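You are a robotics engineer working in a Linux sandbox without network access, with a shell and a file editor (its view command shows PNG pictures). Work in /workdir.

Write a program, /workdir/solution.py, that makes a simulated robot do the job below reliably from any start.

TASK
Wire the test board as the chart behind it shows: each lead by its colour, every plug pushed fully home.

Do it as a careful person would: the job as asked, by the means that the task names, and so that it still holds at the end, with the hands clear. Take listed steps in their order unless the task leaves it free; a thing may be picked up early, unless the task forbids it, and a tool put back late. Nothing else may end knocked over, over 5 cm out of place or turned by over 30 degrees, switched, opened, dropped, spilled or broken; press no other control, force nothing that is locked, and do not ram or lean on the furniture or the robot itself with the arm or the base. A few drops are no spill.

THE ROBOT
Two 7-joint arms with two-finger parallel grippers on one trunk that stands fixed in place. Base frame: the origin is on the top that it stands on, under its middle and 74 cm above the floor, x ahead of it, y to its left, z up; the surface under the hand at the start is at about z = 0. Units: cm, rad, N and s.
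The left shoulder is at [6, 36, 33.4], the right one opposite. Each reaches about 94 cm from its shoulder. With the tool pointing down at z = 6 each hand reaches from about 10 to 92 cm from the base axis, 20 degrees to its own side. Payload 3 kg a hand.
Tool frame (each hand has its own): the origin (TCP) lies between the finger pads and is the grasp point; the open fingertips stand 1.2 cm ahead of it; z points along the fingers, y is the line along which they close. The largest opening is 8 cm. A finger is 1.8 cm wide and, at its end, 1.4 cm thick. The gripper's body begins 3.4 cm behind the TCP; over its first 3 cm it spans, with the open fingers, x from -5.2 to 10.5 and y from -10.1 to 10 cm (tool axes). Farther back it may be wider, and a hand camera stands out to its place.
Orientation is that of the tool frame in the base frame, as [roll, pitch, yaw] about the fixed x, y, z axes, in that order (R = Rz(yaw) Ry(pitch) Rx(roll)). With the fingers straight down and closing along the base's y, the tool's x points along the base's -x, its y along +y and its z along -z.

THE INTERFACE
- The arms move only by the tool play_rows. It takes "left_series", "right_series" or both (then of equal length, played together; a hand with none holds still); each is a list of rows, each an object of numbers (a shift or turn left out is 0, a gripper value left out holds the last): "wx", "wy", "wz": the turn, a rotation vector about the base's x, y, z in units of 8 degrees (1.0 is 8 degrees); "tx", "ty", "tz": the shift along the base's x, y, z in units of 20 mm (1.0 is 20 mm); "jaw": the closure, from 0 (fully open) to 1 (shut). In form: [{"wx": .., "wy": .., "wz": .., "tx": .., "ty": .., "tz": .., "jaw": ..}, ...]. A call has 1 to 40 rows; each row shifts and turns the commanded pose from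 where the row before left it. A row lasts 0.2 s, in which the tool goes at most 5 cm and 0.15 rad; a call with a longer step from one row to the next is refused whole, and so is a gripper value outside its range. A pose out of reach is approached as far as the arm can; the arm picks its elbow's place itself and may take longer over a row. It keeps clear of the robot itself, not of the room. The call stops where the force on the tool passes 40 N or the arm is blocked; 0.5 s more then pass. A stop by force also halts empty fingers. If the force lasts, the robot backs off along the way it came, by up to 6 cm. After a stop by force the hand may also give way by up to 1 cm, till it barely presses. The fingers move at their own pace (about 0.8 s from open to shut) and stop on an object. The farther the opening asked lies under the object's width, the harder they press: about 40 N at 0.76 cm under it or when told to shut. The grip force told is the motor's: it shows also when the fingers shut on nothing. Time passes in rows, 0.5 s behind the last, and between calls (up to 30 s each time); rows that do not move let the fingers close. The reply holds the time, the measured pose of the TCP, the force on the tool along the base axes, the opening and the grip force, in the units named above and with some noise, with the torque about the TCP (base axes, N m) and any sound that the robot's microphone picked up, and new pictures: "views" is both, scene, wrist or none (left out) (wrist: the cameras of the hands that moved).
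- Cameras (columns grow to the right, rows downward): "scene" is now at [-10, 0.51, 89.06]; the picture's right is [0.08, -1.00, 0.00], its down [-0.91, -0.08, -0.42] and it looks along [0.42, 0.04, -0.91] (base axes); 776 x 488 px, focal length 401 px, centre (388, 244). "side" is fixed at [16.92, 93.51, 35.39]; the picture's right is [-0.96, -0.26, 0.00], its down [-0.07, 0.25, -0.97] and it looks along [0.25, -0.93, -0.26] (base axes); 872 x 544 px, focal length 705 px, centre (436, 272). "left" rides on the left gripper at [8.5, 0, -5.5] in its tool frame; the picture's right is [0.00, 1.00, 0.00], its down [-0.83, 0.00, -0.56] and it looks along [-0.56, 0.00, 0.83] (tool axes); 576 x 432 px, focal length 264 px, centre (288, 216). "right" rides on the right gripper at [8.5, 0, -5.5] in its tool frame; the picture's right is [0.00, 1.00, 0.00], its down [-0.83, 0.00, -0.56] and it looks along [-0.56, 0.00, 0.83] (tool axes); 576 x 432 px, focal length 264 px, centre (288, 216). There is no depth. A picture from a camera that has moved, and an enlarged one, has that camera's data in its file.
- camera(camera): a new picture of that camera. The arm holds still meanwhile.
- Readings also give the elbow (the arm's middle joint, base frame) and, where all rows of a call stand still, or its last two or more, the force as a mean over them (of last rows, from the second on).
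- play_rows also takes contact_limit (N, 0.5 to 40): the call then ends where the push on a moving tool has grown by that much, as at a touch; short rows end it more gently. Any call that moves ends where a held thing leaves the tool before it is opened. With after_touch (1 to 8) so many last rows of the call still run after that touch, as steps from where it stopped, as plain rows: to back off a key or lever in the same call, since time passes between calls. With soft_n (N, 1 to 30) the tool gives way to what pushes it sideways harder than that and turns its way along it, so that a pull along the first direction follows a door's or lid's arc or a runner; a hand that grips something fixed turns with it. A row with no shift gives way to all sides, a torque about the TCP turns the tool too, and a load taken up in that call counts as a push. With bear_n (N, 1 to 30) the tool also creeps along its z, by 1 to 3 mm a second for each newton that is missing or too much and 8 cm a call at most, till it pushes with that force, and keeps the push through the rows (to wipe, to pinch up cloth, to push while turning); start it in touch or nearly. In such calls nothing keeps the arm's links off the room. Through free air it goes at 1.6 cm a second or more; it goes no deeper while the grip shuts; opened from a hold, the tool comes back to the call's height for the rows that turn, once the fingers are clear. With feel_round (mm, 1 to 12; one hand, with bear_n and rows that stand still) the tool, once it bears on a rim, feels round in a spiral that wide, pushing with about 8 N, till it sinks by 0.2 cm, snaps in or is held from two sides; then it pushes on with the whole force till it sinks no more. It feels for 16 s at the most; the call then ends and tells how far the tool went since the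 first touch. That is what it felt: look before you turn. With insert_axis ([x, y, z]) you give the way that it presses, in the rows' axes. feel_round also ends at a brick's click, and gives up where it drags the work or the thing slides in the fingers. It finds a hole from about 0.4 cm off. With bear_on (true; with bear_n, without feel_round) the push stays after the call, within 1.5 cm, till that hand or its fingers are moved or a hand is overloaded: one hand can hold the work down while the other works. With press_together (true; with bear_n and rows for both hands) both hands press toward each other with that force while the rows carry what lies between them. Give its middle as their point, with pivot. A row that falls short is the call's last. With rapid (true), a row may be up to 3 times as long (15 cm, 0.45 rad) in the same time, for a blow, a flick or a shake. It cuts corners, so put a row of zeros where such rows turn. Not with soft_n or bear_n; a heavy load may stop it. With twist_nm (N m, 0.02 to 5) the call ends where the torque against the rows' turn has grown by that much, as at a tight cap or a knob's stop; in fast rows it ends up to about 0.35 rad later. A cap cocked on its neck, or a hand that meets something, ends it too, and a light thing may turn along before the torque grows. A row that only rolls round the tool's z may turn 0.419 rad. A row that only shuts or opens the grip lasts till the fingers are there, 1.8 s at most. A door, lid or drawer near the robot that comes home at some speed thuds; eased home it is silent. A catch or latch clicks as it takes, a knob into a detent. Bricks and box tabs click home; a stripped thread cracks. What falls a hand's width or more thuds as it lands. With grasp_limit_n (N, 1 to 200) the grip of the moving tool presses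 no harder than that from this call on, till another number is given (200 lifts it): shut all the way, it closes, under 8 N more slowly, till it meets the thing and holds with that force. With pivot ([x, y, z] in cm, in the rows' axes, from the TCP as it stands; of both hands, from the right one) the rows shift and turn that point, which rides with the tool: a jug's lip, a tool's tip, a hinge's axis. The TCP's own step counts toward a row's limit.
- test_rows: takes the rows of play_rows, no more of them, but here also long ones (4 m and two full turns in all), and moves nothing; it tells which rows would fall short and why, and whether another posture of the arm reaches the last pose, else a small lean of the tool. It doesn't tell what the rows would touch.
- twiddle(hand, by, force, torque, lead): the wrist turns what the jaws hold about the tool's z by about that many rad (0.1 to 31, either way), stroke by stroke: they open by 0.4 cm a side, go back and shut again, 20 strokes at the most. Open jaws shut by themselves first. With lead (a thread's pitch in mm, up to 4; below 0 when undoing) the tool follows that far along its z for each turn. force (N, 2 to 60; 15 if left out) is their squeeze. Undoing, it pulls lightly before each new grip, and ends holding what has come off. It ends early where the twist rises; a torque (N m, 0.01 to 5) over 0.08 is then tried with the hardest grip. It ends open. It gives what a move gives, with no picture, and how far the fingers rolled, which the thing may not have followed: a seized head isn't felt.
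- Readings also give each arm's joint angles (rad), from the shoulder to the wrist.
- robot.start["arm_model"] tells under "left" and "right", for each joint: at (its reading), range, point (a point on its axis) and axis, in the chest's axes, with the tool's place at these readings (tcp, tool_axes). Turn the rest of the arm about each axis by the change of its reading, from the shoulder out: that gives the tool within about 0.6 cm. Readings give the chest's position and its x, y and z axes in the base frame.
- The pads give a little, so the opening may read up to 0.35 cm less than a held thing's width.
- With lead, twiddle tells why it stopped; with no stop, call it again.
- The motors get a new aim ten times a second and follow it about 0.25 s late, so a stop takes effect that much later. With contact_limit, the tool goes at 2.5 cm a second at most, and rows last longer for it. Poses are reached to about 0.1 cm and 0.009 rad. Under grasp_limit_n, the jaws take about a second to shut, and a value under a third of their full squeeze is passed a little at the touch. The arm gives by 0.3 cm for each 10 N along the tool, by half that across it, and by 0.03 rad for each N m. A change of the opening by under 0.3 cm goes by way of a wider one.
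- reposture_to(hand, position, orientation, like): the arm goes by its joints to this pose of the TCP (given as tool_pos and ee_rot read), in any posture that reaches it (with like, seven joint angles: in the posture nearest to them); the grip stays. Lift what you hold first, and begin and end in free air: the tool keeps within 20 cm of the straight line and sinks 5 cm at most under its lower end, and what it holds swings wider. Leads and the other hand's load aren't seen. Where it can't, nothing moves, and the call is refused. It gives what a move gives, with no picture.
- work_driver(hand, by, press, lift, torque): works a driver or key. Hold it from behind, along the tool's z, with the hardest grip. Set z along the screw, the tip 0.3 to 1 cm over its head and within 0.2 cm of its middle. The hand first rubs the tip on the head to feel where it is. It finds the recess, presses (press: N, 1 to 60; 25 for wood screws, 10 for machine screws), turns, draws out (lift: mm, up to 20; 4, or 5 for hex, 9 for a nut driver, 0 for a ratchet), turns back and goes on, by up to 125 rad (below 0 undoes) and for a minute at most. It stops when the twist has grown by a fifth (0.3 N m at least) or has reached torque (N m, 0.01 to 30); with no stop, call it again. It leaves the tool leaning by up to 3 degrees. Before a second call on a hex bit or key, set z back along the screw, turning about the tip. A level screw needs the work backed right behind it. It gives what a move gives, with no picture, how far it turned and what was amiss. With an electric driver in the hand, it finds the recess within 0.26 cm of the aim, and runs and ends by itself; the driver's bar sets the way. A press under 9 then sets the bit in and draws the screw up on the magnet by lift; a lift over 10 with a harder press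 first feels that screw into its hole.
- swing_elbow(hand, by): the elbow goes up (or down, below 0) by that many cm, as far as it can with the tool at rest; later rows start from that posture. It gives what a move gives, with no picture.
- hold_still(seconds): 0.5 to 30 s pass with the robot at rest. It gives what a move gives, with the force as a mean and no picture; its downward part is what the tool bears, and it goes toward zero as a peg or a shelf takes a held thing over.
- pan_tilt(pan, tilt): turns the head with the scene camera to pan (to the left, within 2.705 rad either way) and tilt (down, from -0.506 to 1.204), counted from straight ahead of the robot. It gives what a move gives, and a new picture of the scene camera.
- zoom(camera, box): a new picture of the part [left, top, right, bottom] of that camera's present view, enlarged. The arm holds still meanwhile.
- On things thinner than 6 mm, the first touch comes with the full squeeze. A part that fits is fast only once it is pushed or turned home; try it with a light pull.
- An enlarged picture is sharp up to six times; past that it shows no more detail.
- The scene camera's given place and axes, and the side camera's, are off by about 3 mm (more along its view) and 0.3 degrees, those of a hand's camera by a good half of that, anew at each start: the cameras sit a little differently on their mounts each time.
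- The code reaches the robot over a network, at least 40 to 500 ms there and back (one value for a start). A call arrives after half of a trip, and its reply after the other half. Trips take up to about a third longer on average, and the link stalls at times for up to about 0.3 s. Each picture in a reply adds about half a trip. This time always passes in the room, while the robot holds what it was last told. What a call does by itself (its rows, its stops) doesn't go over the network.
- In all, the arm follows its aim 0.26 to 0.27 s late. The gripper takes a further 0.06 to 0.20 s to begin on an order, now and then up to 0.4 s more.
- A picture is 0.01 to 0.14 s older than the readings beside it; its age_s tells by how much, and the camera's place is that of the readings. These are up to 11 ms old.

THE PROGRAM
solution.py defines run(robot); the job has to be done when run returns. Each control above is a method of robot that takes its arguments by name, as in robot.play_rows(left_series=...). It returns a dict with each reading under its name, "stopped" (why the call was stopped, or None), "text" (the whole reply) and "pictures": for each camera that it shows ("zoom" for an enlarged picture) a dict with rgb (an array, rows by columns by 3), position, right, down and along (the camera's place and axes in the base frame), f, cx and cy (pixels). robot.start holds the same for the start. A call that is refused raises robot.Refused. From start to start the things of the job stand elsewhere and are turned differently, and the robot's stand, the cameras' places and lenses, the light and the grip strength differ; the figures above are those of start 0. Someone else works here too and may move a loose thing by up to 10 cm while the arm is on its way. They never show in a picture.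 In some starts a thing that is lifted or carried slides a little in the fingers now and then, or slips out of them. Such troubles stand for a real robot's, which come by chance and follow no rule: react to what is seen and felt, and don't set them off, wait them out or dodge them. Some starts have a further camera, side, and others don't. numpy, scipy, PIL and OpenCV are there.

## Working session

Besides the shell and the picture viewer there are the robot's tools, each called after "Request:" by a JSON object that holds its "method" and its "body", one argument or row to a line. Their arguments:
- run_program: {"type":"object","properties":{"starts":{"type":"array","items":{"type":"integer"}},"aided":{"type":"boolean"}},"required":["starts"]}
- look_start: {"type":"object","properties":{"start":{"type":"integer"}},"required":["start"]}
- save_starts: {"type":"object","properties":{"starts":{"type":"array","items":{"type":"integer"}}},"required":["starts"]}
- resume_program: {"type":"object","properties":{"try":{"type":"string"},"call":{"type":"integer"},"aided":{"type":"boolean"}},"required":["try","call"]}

Start 0 reads:
time_s: 0.0
left_tool_pos: [58.56, 24.18, 32.2]
left_ee_rot: [3.141, 0.0, -3.142]
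left_contact_force: [-0.6, -0.4, 0.1]
left_torque: [-0.04, -0.01, -0.03]
left_width: 8.0
left_grip_force: 0.0
left_joint angles: [0.14, -0.016, 0.082, 2.115, 0.002, 1.042, 0.22]
left_elbow: [13.63, 34.23, 65.1]
right_tool_pos: [64.35, -24.64, 33.94]
right_ee_rot: [-3.141, 0.0, -3.141]
right_contact_force: [0.7, 0.1, -0.8]
right_torque: [0.03, 0.0, 0.0]
right_width: 8.01
right_grip_force: 0.1
right_joint angles: [0.11, 0.134, 0.086, 1.878, -0.012, 1.129, 0.201]
right_elbow: [18.36, -33.84, 63.57]
chest position: [0.01, 0.0, 33.39]
chest axes: [[1.0, 0.0, 0.0], [0.0, 1.0, 0.0], [0.0, 0.0, 1.0]]
head pan, tilt: [0.086, 1.141]
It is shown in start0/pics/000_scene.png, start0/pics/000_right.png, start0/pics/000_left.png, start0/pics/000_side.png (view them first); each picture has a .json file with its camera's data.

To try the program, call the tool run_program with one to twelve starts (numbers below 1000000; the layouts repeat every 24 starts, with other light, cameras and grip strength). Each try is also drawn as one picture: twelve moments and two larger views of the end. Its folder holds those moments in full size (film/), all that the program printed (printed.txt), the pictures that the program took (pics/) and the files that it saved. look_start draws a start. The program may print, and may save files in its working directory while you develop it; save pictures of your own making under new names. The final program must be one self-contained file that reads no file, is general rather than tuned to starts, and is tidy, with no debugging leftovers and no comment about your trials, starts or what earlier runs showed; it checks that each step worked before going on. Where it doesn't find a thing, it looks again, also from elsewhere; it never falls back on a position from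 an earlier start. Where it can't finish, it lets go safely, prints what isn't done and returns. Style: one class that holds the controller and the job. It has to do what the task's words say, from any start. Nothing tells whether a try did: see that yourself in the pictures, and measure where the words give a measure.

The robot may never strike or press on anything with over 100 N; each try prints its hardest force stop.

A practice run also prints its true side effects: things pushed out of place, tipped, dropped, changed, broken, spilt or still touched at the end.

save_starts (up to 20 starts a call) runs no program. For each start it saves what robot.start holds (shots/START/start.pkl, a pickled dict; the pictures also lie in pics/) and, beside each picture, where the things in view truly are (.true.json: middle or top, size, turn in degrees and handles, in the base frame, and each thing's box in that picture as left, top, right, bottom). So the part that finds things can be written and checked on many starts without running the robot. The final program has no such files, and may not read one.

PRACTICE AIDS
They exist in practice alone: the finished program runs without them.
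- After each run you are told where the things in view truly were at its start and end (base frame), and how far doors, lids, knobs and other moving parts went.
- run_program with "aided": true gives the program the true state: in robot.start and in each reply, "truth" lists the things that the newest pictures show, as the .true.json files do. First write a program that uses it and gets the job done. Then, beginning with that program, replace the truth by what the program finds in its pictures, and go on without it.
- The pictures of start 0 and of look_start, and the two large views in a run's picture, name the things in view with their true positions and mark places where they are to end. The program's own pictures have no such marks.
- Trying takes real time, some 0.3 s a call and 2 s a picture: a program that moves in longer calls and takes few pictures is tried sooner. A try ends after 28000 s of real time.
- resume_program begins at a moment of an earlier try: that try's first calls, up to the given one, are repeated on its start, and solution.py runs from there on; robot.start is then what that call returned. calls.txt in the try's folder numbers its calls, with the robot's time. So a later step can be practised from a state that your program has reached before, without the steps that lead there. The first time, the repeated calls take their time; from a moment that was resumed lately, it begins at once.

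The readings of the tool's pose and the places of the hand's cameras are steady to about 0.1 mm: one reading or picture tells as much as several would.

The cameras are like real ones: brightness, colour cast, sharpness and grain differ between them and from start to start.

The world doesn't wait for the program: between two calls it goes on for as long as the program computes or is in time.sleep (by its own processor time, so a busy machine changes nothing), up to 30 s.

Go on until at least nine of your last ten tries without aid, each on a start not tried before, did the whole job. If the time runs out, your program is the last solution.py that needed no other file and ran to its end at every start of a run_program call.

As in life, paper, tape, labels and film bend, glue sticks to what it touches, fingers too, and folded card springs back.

```bash
cd /workdir; ls -laR . | head -60; nproc; free -g; python3 -c "import cv2, numpy, scipy; print(cv2.__version__, numpy.__version__, scipy.__version__)"; pip list 2>/dev/null
```

```text
.:
total 16
drwxr-xr-x  4 agent agent 4096 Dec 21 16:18 .
drwxr-xr-x 22 root  root  4096 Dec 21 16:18 ..
drwxr-xr-x  2 agent agent 4096 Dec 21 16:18 pics
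drwxr-xr-x  3 agent agent 4096 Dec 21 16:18 start0

./pics:
total 8
drwxr-xr-x 2 agent agent 4096 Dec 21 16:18 .
drwxr-xr-x 4 agent agent 4096 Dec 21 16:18 ..

./start0:
total 12
drwxr-xr-x 3 agent agent 4096 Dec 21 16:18 .
drwxr-xr-x 4 agent agent 4096 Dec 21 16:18 ..
drwxr-xr-x 2 agent agent 4096 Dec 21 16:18 pics

./start0/pics:
total 1608
drwxr-xr-x 2 agent agent   4096 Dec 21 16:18 .
drwxr-xr-x 3 agent agent   4096 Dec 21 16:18 ..
-rw-r--r-- 1 agent agent    191 Jan  1  1970 000_left.json
-rw-r--r-- 1 agent agent 271999 Jan  1  1970 000_left.png
-rw-r--r-- 1 agent agent    193 Jan  1  1970 000_right.json
-rw-r--r-- 1 agent agent 266590 Jan  1  1970 000_right.png
-rw-r--r-- 1 agent agent    192 Jan  1  1970 000_scene.json
-rw-r--r-- 1 agent agent 478566 Jan  1  1970 000_scene.png
-rw-r--r-- 1 agent agent    195 Jan  1  1970 000_side.json
-rw-r--r-- 1 agent agent 596589 Jan  1  1970 000_side.png
2
               total        used        free      shared  buff/cache   available
Mem:               3           0           3           0           0           3
Swap:              0           0           0
4.12.0 2.3.5 1.16.1
```

View /workdir/start0/pics/000_scene.png

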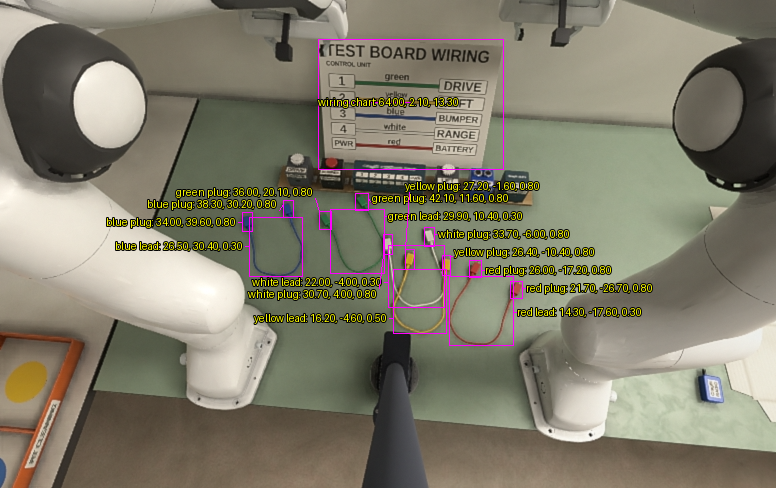

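View /workdir/start0/pics/000_right.png

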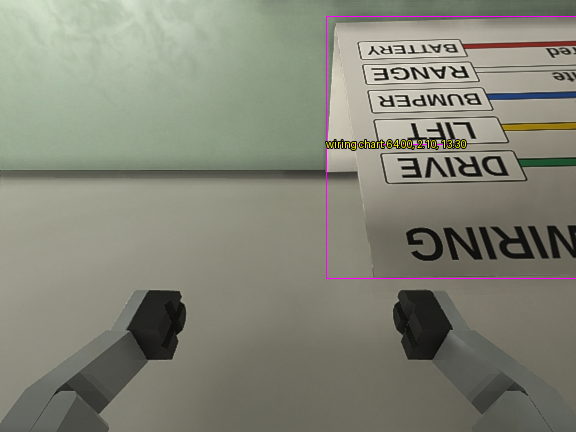

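View /workdir/start0/pics/000_left.png

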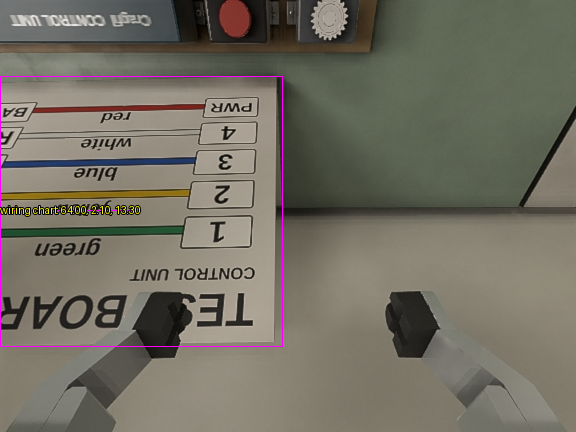

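View /workdir/start0/pics/000_side.png

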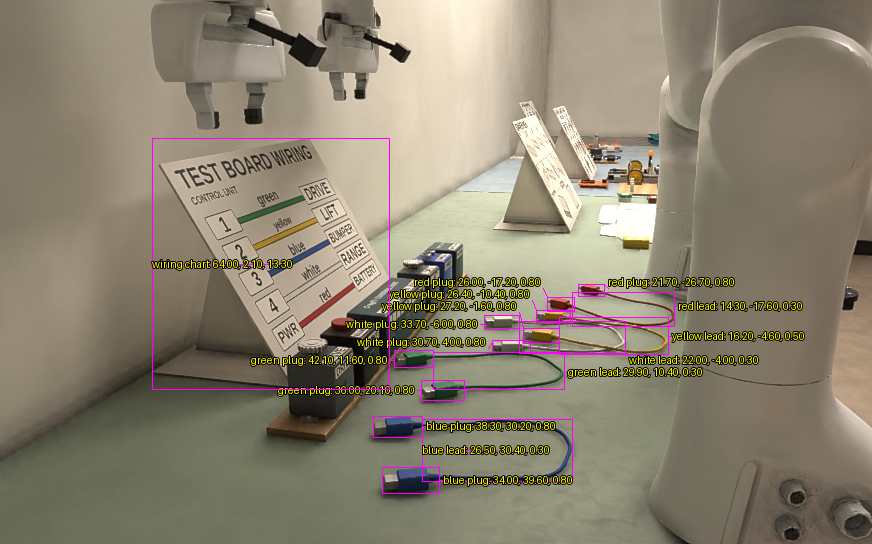

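Request:
{"method": "save_starts", "body": {
  "starts": [0,1,2,3,4,5,6,7,8,9,10,11]
}}

```text
shots/0: start.pkl, pics/000_scene.true.json, pics/000_right.true.json, pics/000_left.true.json, pics/000_side.true.json
shots/1: start.pkl, pics/000_scene.true.json, pics/000_right.true.json, pics/000_left.true.json, pics/000_side.true.json
shots/2: start.pkl, pics/000_scene.true.json, pics/000_right.true.json, pics/000_left.true.json, pics/000_side.true.json
shots/3: start.pkl, pics/000_scene.true.json, pics/000_right.true.json, pics/000_left.true.json, pics/000_side.true.json
shots/4: start.pkl, pics/000_scene.true.json, pics/000_right.true.json, pics/000_left.true.json, pics/000_side.true.json
shots/5: start.pkl, pics/000_scene.true.json, pics/000_right.true.json, pics/000_left.true.json, pics/000_side.true.json
shots/6: start.pkl, pics/000_scene.true.json, pics/000_right.true.json, pics/000_left.true.json, pics/000_side.true.json
shots/7: start.pkl, pics/000_scene.true.json, pics/000_right.true.json, pics/000_left.true.json, pics/000_side.true.json
shots/8: start.pkl, pics/000_scene.true.json, pics/000_right.true.json, pics/000_left.true.json, pics/000_side.true.json
shots/9: start.pkl, pics/000_scene.true.json, pics/000_right.true.json, pics/000_left.true.json, pics/000_side.true.json
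shots/10: start.pkl, pics/000_scene.true.json, pics/000_right.true.json, pics/000_left.true.json, pics/000_side.true.json
shots/11: start.pkl, pics/000_scene.true.json, pics/000_right.true.json, pics/000_left.true.json, pics/000_side.true.json
```

Request:
{"method": "save_starts", "body": {
  "starts": [12,13,14,15,16,17,18,19,20,21,22,23]
}}

```text
shots/12: start.pkl, pics/000_scene.true.json, pics/000_right.true.json, pics/000_left.true.json, pics/000_side.true.json
shots/13: start.pkl, pics/000_scene.true.json, pics/000_right.true.json, pics/000_left.true.json, pics/000_side.true.json
shots/14: start.pkl, pics/000_scene.true.json, pics/000_right.true.json, pics/000_left.true.json, pics/000_side.true.json
shots/15: start.pkl, pics/000_scene.true.json, pics/000_right.true.json, pics/000_left.true.json, pics/000_side.true.json
shots/16: start.pkl, pics/000_scene.true.json, pics/000_right.true.json, pics/000_left.true.json, pics/000_side.true.json
shots/17: start.pkl, pics/000_scene.true.json, pics/000_right.true.json, pics/000_left.true.json, pics/000_side.true.json
shots/18: start.pkl, pics/000_scene.true.json, pics/000_right.true.json, pics/000_left.true.json, pics/000_side.true.json
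shots/19: start.pkl, pics/000_scene.true.json, pics/000_right.true.json, pics/000_left.true.json, pics/000_side.true.json
shots/20: start.pkl, pics/000_scene.true.json, pics/000_right.true.json, pics/000_left.true.json, pics/000_side.true.json
shots/21: start.pkl, pics/000_scene.true.json, pics/000_right.true.json, pics/000_left.true.json, pics/000_side.true.json
shots/22: start.pkl, pics/000_scene.true.json, pics/000_right.true.json, pics/000_left.true.json, pics/000_side.true.json
shots/23: start.pkl, pics/000_scene.true.json, pics/000_right.true.json, pics/000_left.true.json, pics/000_side.true.json
```

```bash
cd /workdir; cat shots/0/pics/000_scene.true.json; echo; python3 -c "
import pickle
d=pickle.load(open('shots/0/start.pkl','rb'))
for k,v in d.items():
    if k=='pictures':
        for c,p in v.items(): print(c,{a:(b.shape if hasattr(b,'shape') else b) for a,b in p.items()})
    else: print(k,repr(v))
"
```

```text
{"time_s": 0.0, "things": [{"name": "green lead", "centre": [29.9, 10.4, 0.3], "corners": [[23.2, 11.4, 0.2], [27.6, 5.0, 0.2], [40.2, 10.3, 0.7], [34.1, 18.7, 0.7]], "top_z": 0.7, "box": [330, 209, 384, 273]}, {"name": "green plug", "centre": [36.0, 20.1, 0.8], "size": [1.7, 1.5, 5.1], "yaw": -54.0, "tilt": 90, "foot_top_z": [0.0, 1.5], "box": [319, 211, 331, 229]}, {"name": "green plug", "centre": [42.1, 11.6, 0.8], "size": [1.7, 1.5, 5.1], "yaw": -54.0, "tilt": 90, "foot_top_z": [0.0, 1.5], "box": [355, 193, 368, 210]}, {"name": "yellow lead", "centre": [16.2, -4.6, 0.5], "corners": [[11.1, -8.0, 0.2], [24.1, -10.2, 0.8], [24.8, -1.2, 0.8], [12.3, 0.3, 0.5]], "top_z": 0.8, "box": [393, 269, 446, 333]}, {"name": "yellow plug", "centre": [27.2, -1.6, 0.8], "size": [1.7, 1.5, 5.1], "yaw": -100.0, "tilt": 90, "foot_top_z": [0.0, 1.5], "box": [405,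 249, 414, 269]}, {"name": "yellow plug", "centre": [26.4, -10.4, 0.8], "size": [1.7, 1.5, 5.1], "yaw": -95.0, "tilt": 88, "foot_top_z": [0.0, 1.6], "box": [442, 255, 450, 275]}, {"name": "blue lead", "centre": [26.5, 30.4, 0.3], "corners": [[21.1, 33.4, 0.2], [23.5, 24.9, 0.2], [36.2, 29.2, 0.7], [31.8, 38.6, 0.7]], "top_z": 0.7, "box": [249, 217, 302, 276]}, {"name": "blue plug", "centre": [34.0, 39.6, 0.8], "size": [1.7, 1.5, 5.1], "yaw": -65.0, "tilt": 90, "foot_top_z": [0.0, 1.5], "box": [242, 212, 252, 231]}, {"name": "blue plug", "centre": [38.3, 30.2, 0.8], "size": [1.7, 1.5, 5.1], "yaw": -65.0, "tilt": 90, "foot_top_z": [0.0, 1.5], "box": [283, 200, 293, 217]}, {"name": "white lead", "centre": [22.0, -4.0, 0.3], "corners": [[16.3, -1.5, 0.2], [18.7, -9.4, 0.2], [31.5, -6.7, 0.7], [28.4, 3.5, 0.7]], "top_z": 0.7, "box": [388, 245, 444, 307]}, {"name": "white plug", "centre": [30.7, 4.0, 0.8], "size": [1.7, 1.5, 5.1], "yaw": -76.0, "tilt": 90, "foot_top_z": [0.0, 1.5], "box": [383, 234, 392, 254]}, {"name": "white plug", "centre": [33.7, -6.0, 0.8], "size": [1.7, 1.5, 5.1], "yaw": -72.0, "tilt": 90, "foot_top_z": [0.0, 1.5], "box": [424, 227, 434, 246]}, {"name": "red lead", "centre": [14.3, -17.6, 0.3], "corners": [[8.8, -20.2, 0.2], [19.7, -25.8, 0.7], [24.1, -16.3, 0.7], [12.2, -11.8, 0.2]], "top_z": 0.7, "box": [449, 276, 513, 345]}, {"name": "red plug", "centre": [26.0, -17.2, 0.8], "size": [1.7, 1.5, 4.8], "yaw": -115.0, "tilt": 90, "foot_top_z": [0.0, 1.5], "box": [469, 260, 481, 277]}, {"name": "red plug", "centre": [21.7, -26.7, 0.8], "size": [1.7, 1.5, 4.8], "yaw": -115.0, "tilt": 90, "foot_top_z": [0.0, 1.5], "box": [510, 281, 522, 298]}, {"name": "wiring chart", "centre": [64.0, 2.1, 13.3], "size": [42.0, 19.3, 26.5], "yaw": -89.0, "tilt": 0, "foot_top_z":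 [0.0, 26.5], "box": [318, 39, 503, 169]}]}
stopped None
text 'time_s: 0.0\nleft_tool_pos: [58.56, 24.18, 32.2]\nleft_ee_rot: [3.141, 0.0, -3.142]\nleft_contact_force: [-0.6, -0.4, 0.1]\nleft_torque: [-0.04, -0.01, -0.03]\nleft_width: 8.0\nleft_grip_force: 0.0\nleft_joint angles: [0.14, -0.016, 0.082, 2.115, 0.002, 1.042, 0.22]\nleft_elbow: [13.63, 34.23, 65.1]\nright_tool_pos: [64.35, -24.64, 33.94]\nright_ee_rot: [-3.141, 0.0, -3.141]\nright_contact_force: [0.7, 0.1, -0.8]\nright_torque: [0.03, 0.0, 0.0]\nright_width: 8.01\nright_grip_force: 0.1\nright_joint angles: [0.11, 0.134, 0.086, 1.878, -0.012, 1.129, 0.201]\nright_elbow: [18.36, -33.84, 63.57]\nchest position: [0.01, 0.0, 33.39]\nchest axes: [[1.0, 0.0, 0.0], [0.0, 1.0, 0.0], [0.0, 0.0, 1.0]]\nhead pan, tilt: [0.086, 1.141]'
time_s 0.0
left_tool_pos [58.56, 24.18, 32.2]
left_ee_rot [3.141, 0.0, -3.142]
left_contact_force [-0.6, -0.4, 0.1]
left_torque [-0.04, -0.01, -0.03]
left_width 8.0
left_grip_force 0.0
left_joint angles [0.14, -0.016, 0.082, 2.115, 0.002, 1.042, 0.22]
left_elbow [13.63, 34.23, 65.1]
right_tool_pos [64.35, -24.64, 33.94]
right_ee_rot [-3.141, 0.0, -3.141]
right_contact_force [0.7, 0.1, -0.8]
right_torque [0.03, 0.0, 0.0]
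right_width 8.01
right_grip_force 0.1
right_joint angles [0.11, 0.134, 0.086, 1.878, -0.012, 1.129, 0.201]
right_elbow [18.36, -33.84, 63.57]
chest position [0.01, 0.0, 33.39]
chest axes [[1.0, 0.0, 0.0], [0.0, 1.0, 0.0], [0.0, 0.0, 1.0]]
head pan, tilt [0.086, 1.141]
scene {'position': (3,), 'right': (3,), 'down': (3,), 'along': (3,), 'f': 400.6, 'cx': 388.0, 'cy': 244.0, 'age_s': 0.031, 'rgb': (488, 776, 3)}
right {'position': (3,), 'right': (3,), 'down': (3,), 'along': (3,), 'f': 264.3, 'cx': 288.0, 'cy': 216.0, 'age_s': 0.051, 'rgb': (432, 576, 3)}
left {'position': (3,), 'right': (3,), 'down': (3,), 'along': (3,), 'f': 264.3, 'cx': 288.0, 'cy': 216.0, 'age_s': 0.05, 'rgb': (432, 576, 3)}
side {'position': (3,), 'right': (3,), 'down': (3,), 'along': (3,), 'f': 704.7, 'cx': 436.0, 'cy': 272.0, 'age_s': 0.04, 'rgb': (544, 872, 3)}
arm_model {'left': {'at': [0.13963, -0.01588, 0.08133, 2.11534, 0.0014, 1.04214, 0.22026], 'range': [[-2.86234, 2.86234], [-1.72788, 1.72788], [-2.86234, 2.86234], [0.10472, 3.03687], [-2.86234, 2.86234], [-0.57596, 3.12414], [-3.64774, 2.07694]], 'point': [[6.0, 36.0, 0.0], [6.0, 36.0, 0.0], [5.5, 36.07, 31.6], [13.55, 34.26, 31.73], [49.97, 26.1, 19.49], [49.97, 26.1, 19.49], [58.55, 24.17, 8.79]], 'axis': [[0.0, 0.0, -1.0], [0.1392, 0.9903, 0.0], [0.0158, -0.0022, -0.9999], [0.2192, 0.9757, 0.0013], [-0.8427, 0.1886, 0.5043], [0.2185, 0.9758, 0.0001], [-0.0001, 0.0, 1.0]], 'slides': [False, False, False, False, False, False, False], 'tcp': [58.55, 24.17, -1.21], 'tool_axes': [[-1.0, 0.0, -0.0001], [0.0, 1.0, 0.0], [0.0001, 0.0, -1.0]]}, 'right': {'at': [0.1103, 0.13509, 0.08552, 1.87797, -0.01274, 1.12888, 0.20054], 'range': [[-2.86234, 2.86234], [-1.72788, 1.72788], [-2.86234, 2.86234], [0.10472, 3.03687], [-2.86234, 2.86234], [-0.57596,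 3.12414], [-3.64774, 2.07694]], 'point': [[6.0, -36.0, 0.0], [6.0, -36.0, 0.0], [10.23, -35.53, 31.32], [18.25, -33.93, 30.21], [55.74, -26.42, 21.25], [55.74, -26.42, 21.25], [64.37, -24.66, 10.55]], 'axis': [[0.0, 0.0, 1.0], [-0.1102, 0.9939, 0.0], [0.1339, 0.0148, 0.9909], [-0.1939, 0.981, 0.0115], [0.8858, 0.1801, -0.4276], [-0.1992, 0.98, 0.0], [0.0, 0.0, -1.0]], 'slides': [False, False, False, False, False, False, False], 'tcp': [64.37, -24.66, 0.55], 'tool_axes': [[-1.0, 0.0, 0.0], [0.0, 1.0, 0.0], [0.0, 0.0, -1.0]]}}
```

```bash
cd /workdir; mkdir -p v; cat > mont.py <<'E'
import pickle,numpy as np,cv2,sys
from PIL import Image
def sv(a,n): Image.fromarray(a).save('v/'+n+'.png')
for g in range(4):
    ims=[]
    for s in range(g*6,g*6+6):
        d=pickle.load(open(f'shots/{s}/start.pkl','rb'))
        p=d['pictures']['scene']; im=p['rgb'].copy()
        print(s,list(d['pictures']),im.shape,p['position'],p['f'],d['left_tool_pos'],d['right_tool_pos'],d['left_ee_rot'],d['right_ee_rot'],d['head pan, tilt'],d['pictures']['left']['f'],d['pictures']['left']['rgb'].shape,d['chest position'])
        im=cv2.resize(im,(776,488))
        cv2.putText(im,str(s),(10,30),0,1,(255,0,0),2)
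        ims.append(im)
    sv(np.vstack([np.hstack(ims[i:i+2]) for i in (0,2,4)]),f'm{g}')
E
python3 mont.py
```

```text
0 ['scene', 'right', 'left', 'side'] (488, 776, 3) [-10.     0.51  89.06] 400.6 [58.56, 24.18, 32.2] [64.35, -24.64, 33.94] [3.141, 0.0, -3.142] [-3.141, 0.0, -3.141] [0.086, 1.141] 264.3 (432, 576, 3) [0.01, 0.0, 33.39]
1 ['scene', 'right', 'left', 'side'] (488, 776, 3) [-9.95 -0.2  89.09] 333.3 [51.95, 42.55, 31.65] [58.47, -5.75, 29.53] [3.141, 0.0, 3.141] [3.141, 0.0, 3.142] [-0.033, 1.136] 264.3 (432, 576, 3) [-0.02, 0.0, 33.41]
2 ['scene', 'right', 'left', 'side'] (488, 776, 3) [-9.86 -0.53 89.18] 335.3 [56.93, 30.07, 35.33] [49.26, -19.04, 27.11] [-3.142, 0.0, 3.142] [-3.142, 0.0, -3.142] [-0.086, 1.122] 264.3 (432, 576, 3) [-0.01, -0.0, 33.41]
3 ['scene', 'right', 'left', 'side'] (488, 776, 3) [-9.79  1.25 89.33] 300.2 [62.45, 26.62, 31.1] [49.35, -16.41, 37.8] [-3.141, 0.0, -3.142] [-3.141, 0.0, -3.142] [0.197, 1.096] 264.3 (432, 576, 3) [0.0, 0.0, 33.41]
4 ['scene', 'right', 'left', 'side'] (488, 776, 3) [-9.72  0.45 89.3 ] 360.3 [59.69, 23.65, 27.34] [57.95, -20.33, 30.86] [3.142, 0.0, 3.142] [3.142, 0.0, -3.142] [0.072, 1.101] 264.3 (432, 576, 3) [0.01, -0.02, 33.39]
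5 ['scene', 'right', 'left', 'side'] (488, 776, 3) [-9.82  0.24 89.2 ] 380.2 [55.05, 27.73, 28.56] [57.41, -22.95, 28.59] [-3.142, 0.0, 3.142] [3.141, 0.0, 3.141] [0.038, 1.117] 264.3 (432, 576, 3) [-0.0, -0.0, 33.4]
6 ['scene', 'right', 'left', 'side'] (488, 776, 3) [-9.97 -0.38 89.08] 300.8 [51.09, 25.91, 31.07] [50.11, -20.36, 30.46] [-3.141, 0.0, -3.141] [-3.141, 0.0, 3.142] [-0.063, 1.138] 264.3 (432, 576, 3) [-0.01, 0.01, 33.4]
7 ['scene', 'right', 'left', 'side'] (488, 776, 3) [-9.81 -1.04 89.28] 365.1 [59.04, 6.53, 29.3] [44.99, -36.76, 28.16] [3.141, 0.0, -3.141] [3.141, 0.0, 3.141] [-0.166, 1.105] 264.3 (432, 576, 3) [-0.0, 0.0, 33.42]
8 ['scene', 'right', 'left', 'side'] (488, 776, 3) [-9.69  0.23 89.31] 366.6 [49.49, 21.31, 27.21] [58.19, -17.03, 31.63] [3.141, 0.0, -3.141] [-3.141, 0.0, -3.141] [0.037, 1.1] 264.3 (432, 576, 3) [0.0, -0.01, 33.4]
9 ['scene', 'right', 'left', 'side'] (488, 776, 3) [-9.97  0.81 89.12] 369.4 [47.35, 47.66, 33.55] [58.4, 2.75, 33.77] [-3.141, 0.0, -3.141] [-3.142, 0.0, -3.139] [0.134, 1.133] 264.3 (432, 576, 3) [0.0, 0.01, 33.4]
10 ['scene', 'right', 'left', 'side'] (488, 776, 3) [-9.78 -0.2  89.24] 302.1 [47.37, 26.51, 33.4] [65.17, -25.06, 37.72] [3.142, 0.0, 3.142] [3.141, 0.0, 3.141] [-0.031, 1.112] 264.3 (432, 576, 3) [0.01, 0.01, 33.42]
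11 ['scene', 'right', 'left', 'side'] (488, 776, 3) [-9.920e+00  5.000e-02  8.911e+01] 305.3 [59.94, 27.13, 37.8] [61.51, -17.92, 27.59] [-3.141, 0.0, -3.141] [3.142, 0.0, -3.141] [0.009, 1.134] 264.3 (432, 576, 3) [-0.0, 0.01, 33.4]
12 ['scene', 'right', 'left', 'side'] (488, 776, 3) [-9.66  0.26 89.34] 377.9 [59.93, 25.96, 35.98] [49.27, -17.21, 34.85] [-3.141, 0.0, -3.141] [-3.141, 0.0, 3.141] [0.042, 1.096] 264.3 (432, 576, 3) [-0.02, 0.0, 33.38]
13 ['scene', 'right', 'left', 'side'] (488, 776, 3) [-9.92 -0.95 89.17] 384.2 [46.71, 25.38, 31.37] [56.37, -26.46, 33.48] [-3.141, 0.0, 3.141] [3.141, 0.0, -3.142] [-0.154, 1.124] 264.3 (432, 576, 3) [-0.02, 0.0, 33.39]
14 ['scene', 'right', 'left', 'side'] (488, 776, 3) [-9.3   0.77 89.74] 294.5 [47.24, 28.18, 37.29] [56.68, -16.71, 36.47] [-3.141, 0.0, 3.141] [-3.142, 0.0, -3.141] [0.115, 1.035] 264.3 (432, 576, 3) [-0.0, -0.01, 33.42]
15 ['scene', 'right', 'left', 'side'] (488, 776, 3) [-10.04   0.89  89.06] 328.3 [55.67, 31.3, 33.67] [55.66, -17.0, 35.23] [3.142, 0.0, 3.141] [3.141, 0.0, 3.141] [0.15, 1.141] 264.3 (432, 576, 3) [-0.0, 0.01, 33.39]
16 ['scene', 'right', 'left', 'side'] (488, 776, 3) [-10.02  -0.37  89.03] 361.9 [59.79, 34.27, 30.28] [56.49, -22.55, 32.26] [3.141, 0.0, -3.142] [-3.142, 0.0, -3.142] [-0.059, 1.145] 264.3 (432, 576, 3) [0.0, 0.0, 33.39]
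17 ['scene', 'right', 'left', 'side'] (488, 776, 3) [-10.31  -1.67  88.99] 356.0 [52.67, 10.72, 32.4] [52.52, -45.64, 35.46] [3.141, 0.0, 3.142] [3.141, 0.0, -3.142] [-0.284, 1.154] 264.3 (432, 576, 3) [0.03, -0.01, 33.39]
18 ['scene', 'right', 'left', 'side'] (488, 776, 3) [-9.53  0.49 89.48] 312.4 [58.65, 30.85, 30.81] [52.06, -13.22, 31.73] [3.142, 0.0, -3.142] [-3.141, 0.0, 3.141] [0.077, 1.073] 264.3 (432, 576, 3) [0.02, 0.01, 33.4]
19 ['scene', 'right', 'left', 'side'] (488, 776, 3) [-9.58  0.56 89.44] 293.0 [60.72, 26.32, 37.33] [61.33, -21.1, 36.98] [-3.141, 0.0, -3.141] [3.142, 0.0, 3.141] [0.087, 1.079] 264.3 (432, 576, 3) [-0.01, -0.01, 33.39]
20 ['scene', 'right', 'left', 'side'] (488, 776, 3) [-9.98  1.48 89.21] 352.4 [47.05, 47.92, 36.64] [48.52, 0.24, 29.74] [3.141, 0.0, -3.142] [3.142, 0.0, -3.141] [0.241, 1.117] 264.3 (432, 576, 3) [0.01, 0.01, 33.4]
21 ['scene', 'right', 'left', 'side'] (488, 776, 3) [-9.73  0.14 89.28] 337.6 [54.99, 28.68, 37.15] [62.46, -24.17, 37.77] [-3.141, 0.0, -3.141] [3.142, 0.0, 3.142] [0.023, 1.105] 264.3 (432, 576, 3) [-0.01, 0.01, 33.39]
22 ['scene', 'right', 'left', 'side'] (488, 776, 3) [-9.62 -0.09 89.38] 361.0 [57.5, 26.78, 30.56] [53.22, -23.44, 31.91] [-3.141, 0.0, -3.141] [-3.142, 0.0, 3.142] [-0.014, 1.089] 264.3 (432, 576, 3) [0.01, 0.0, 33.39]
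23 ['scene', 'right', 'left', 'side'] (488, 776, 3) [-9.840e+00  8.000e-02  8.918e+01] 309.3 [47.55, 20.28, 31.43] [56.55, -20.26, 29.87] [3.141, 0.0, 3.141] [3.142, 0.0, 3.141] [0.014, 1.121] 264.3 (432, 576, 3) [-0.01, 0.0, 33.4]
```

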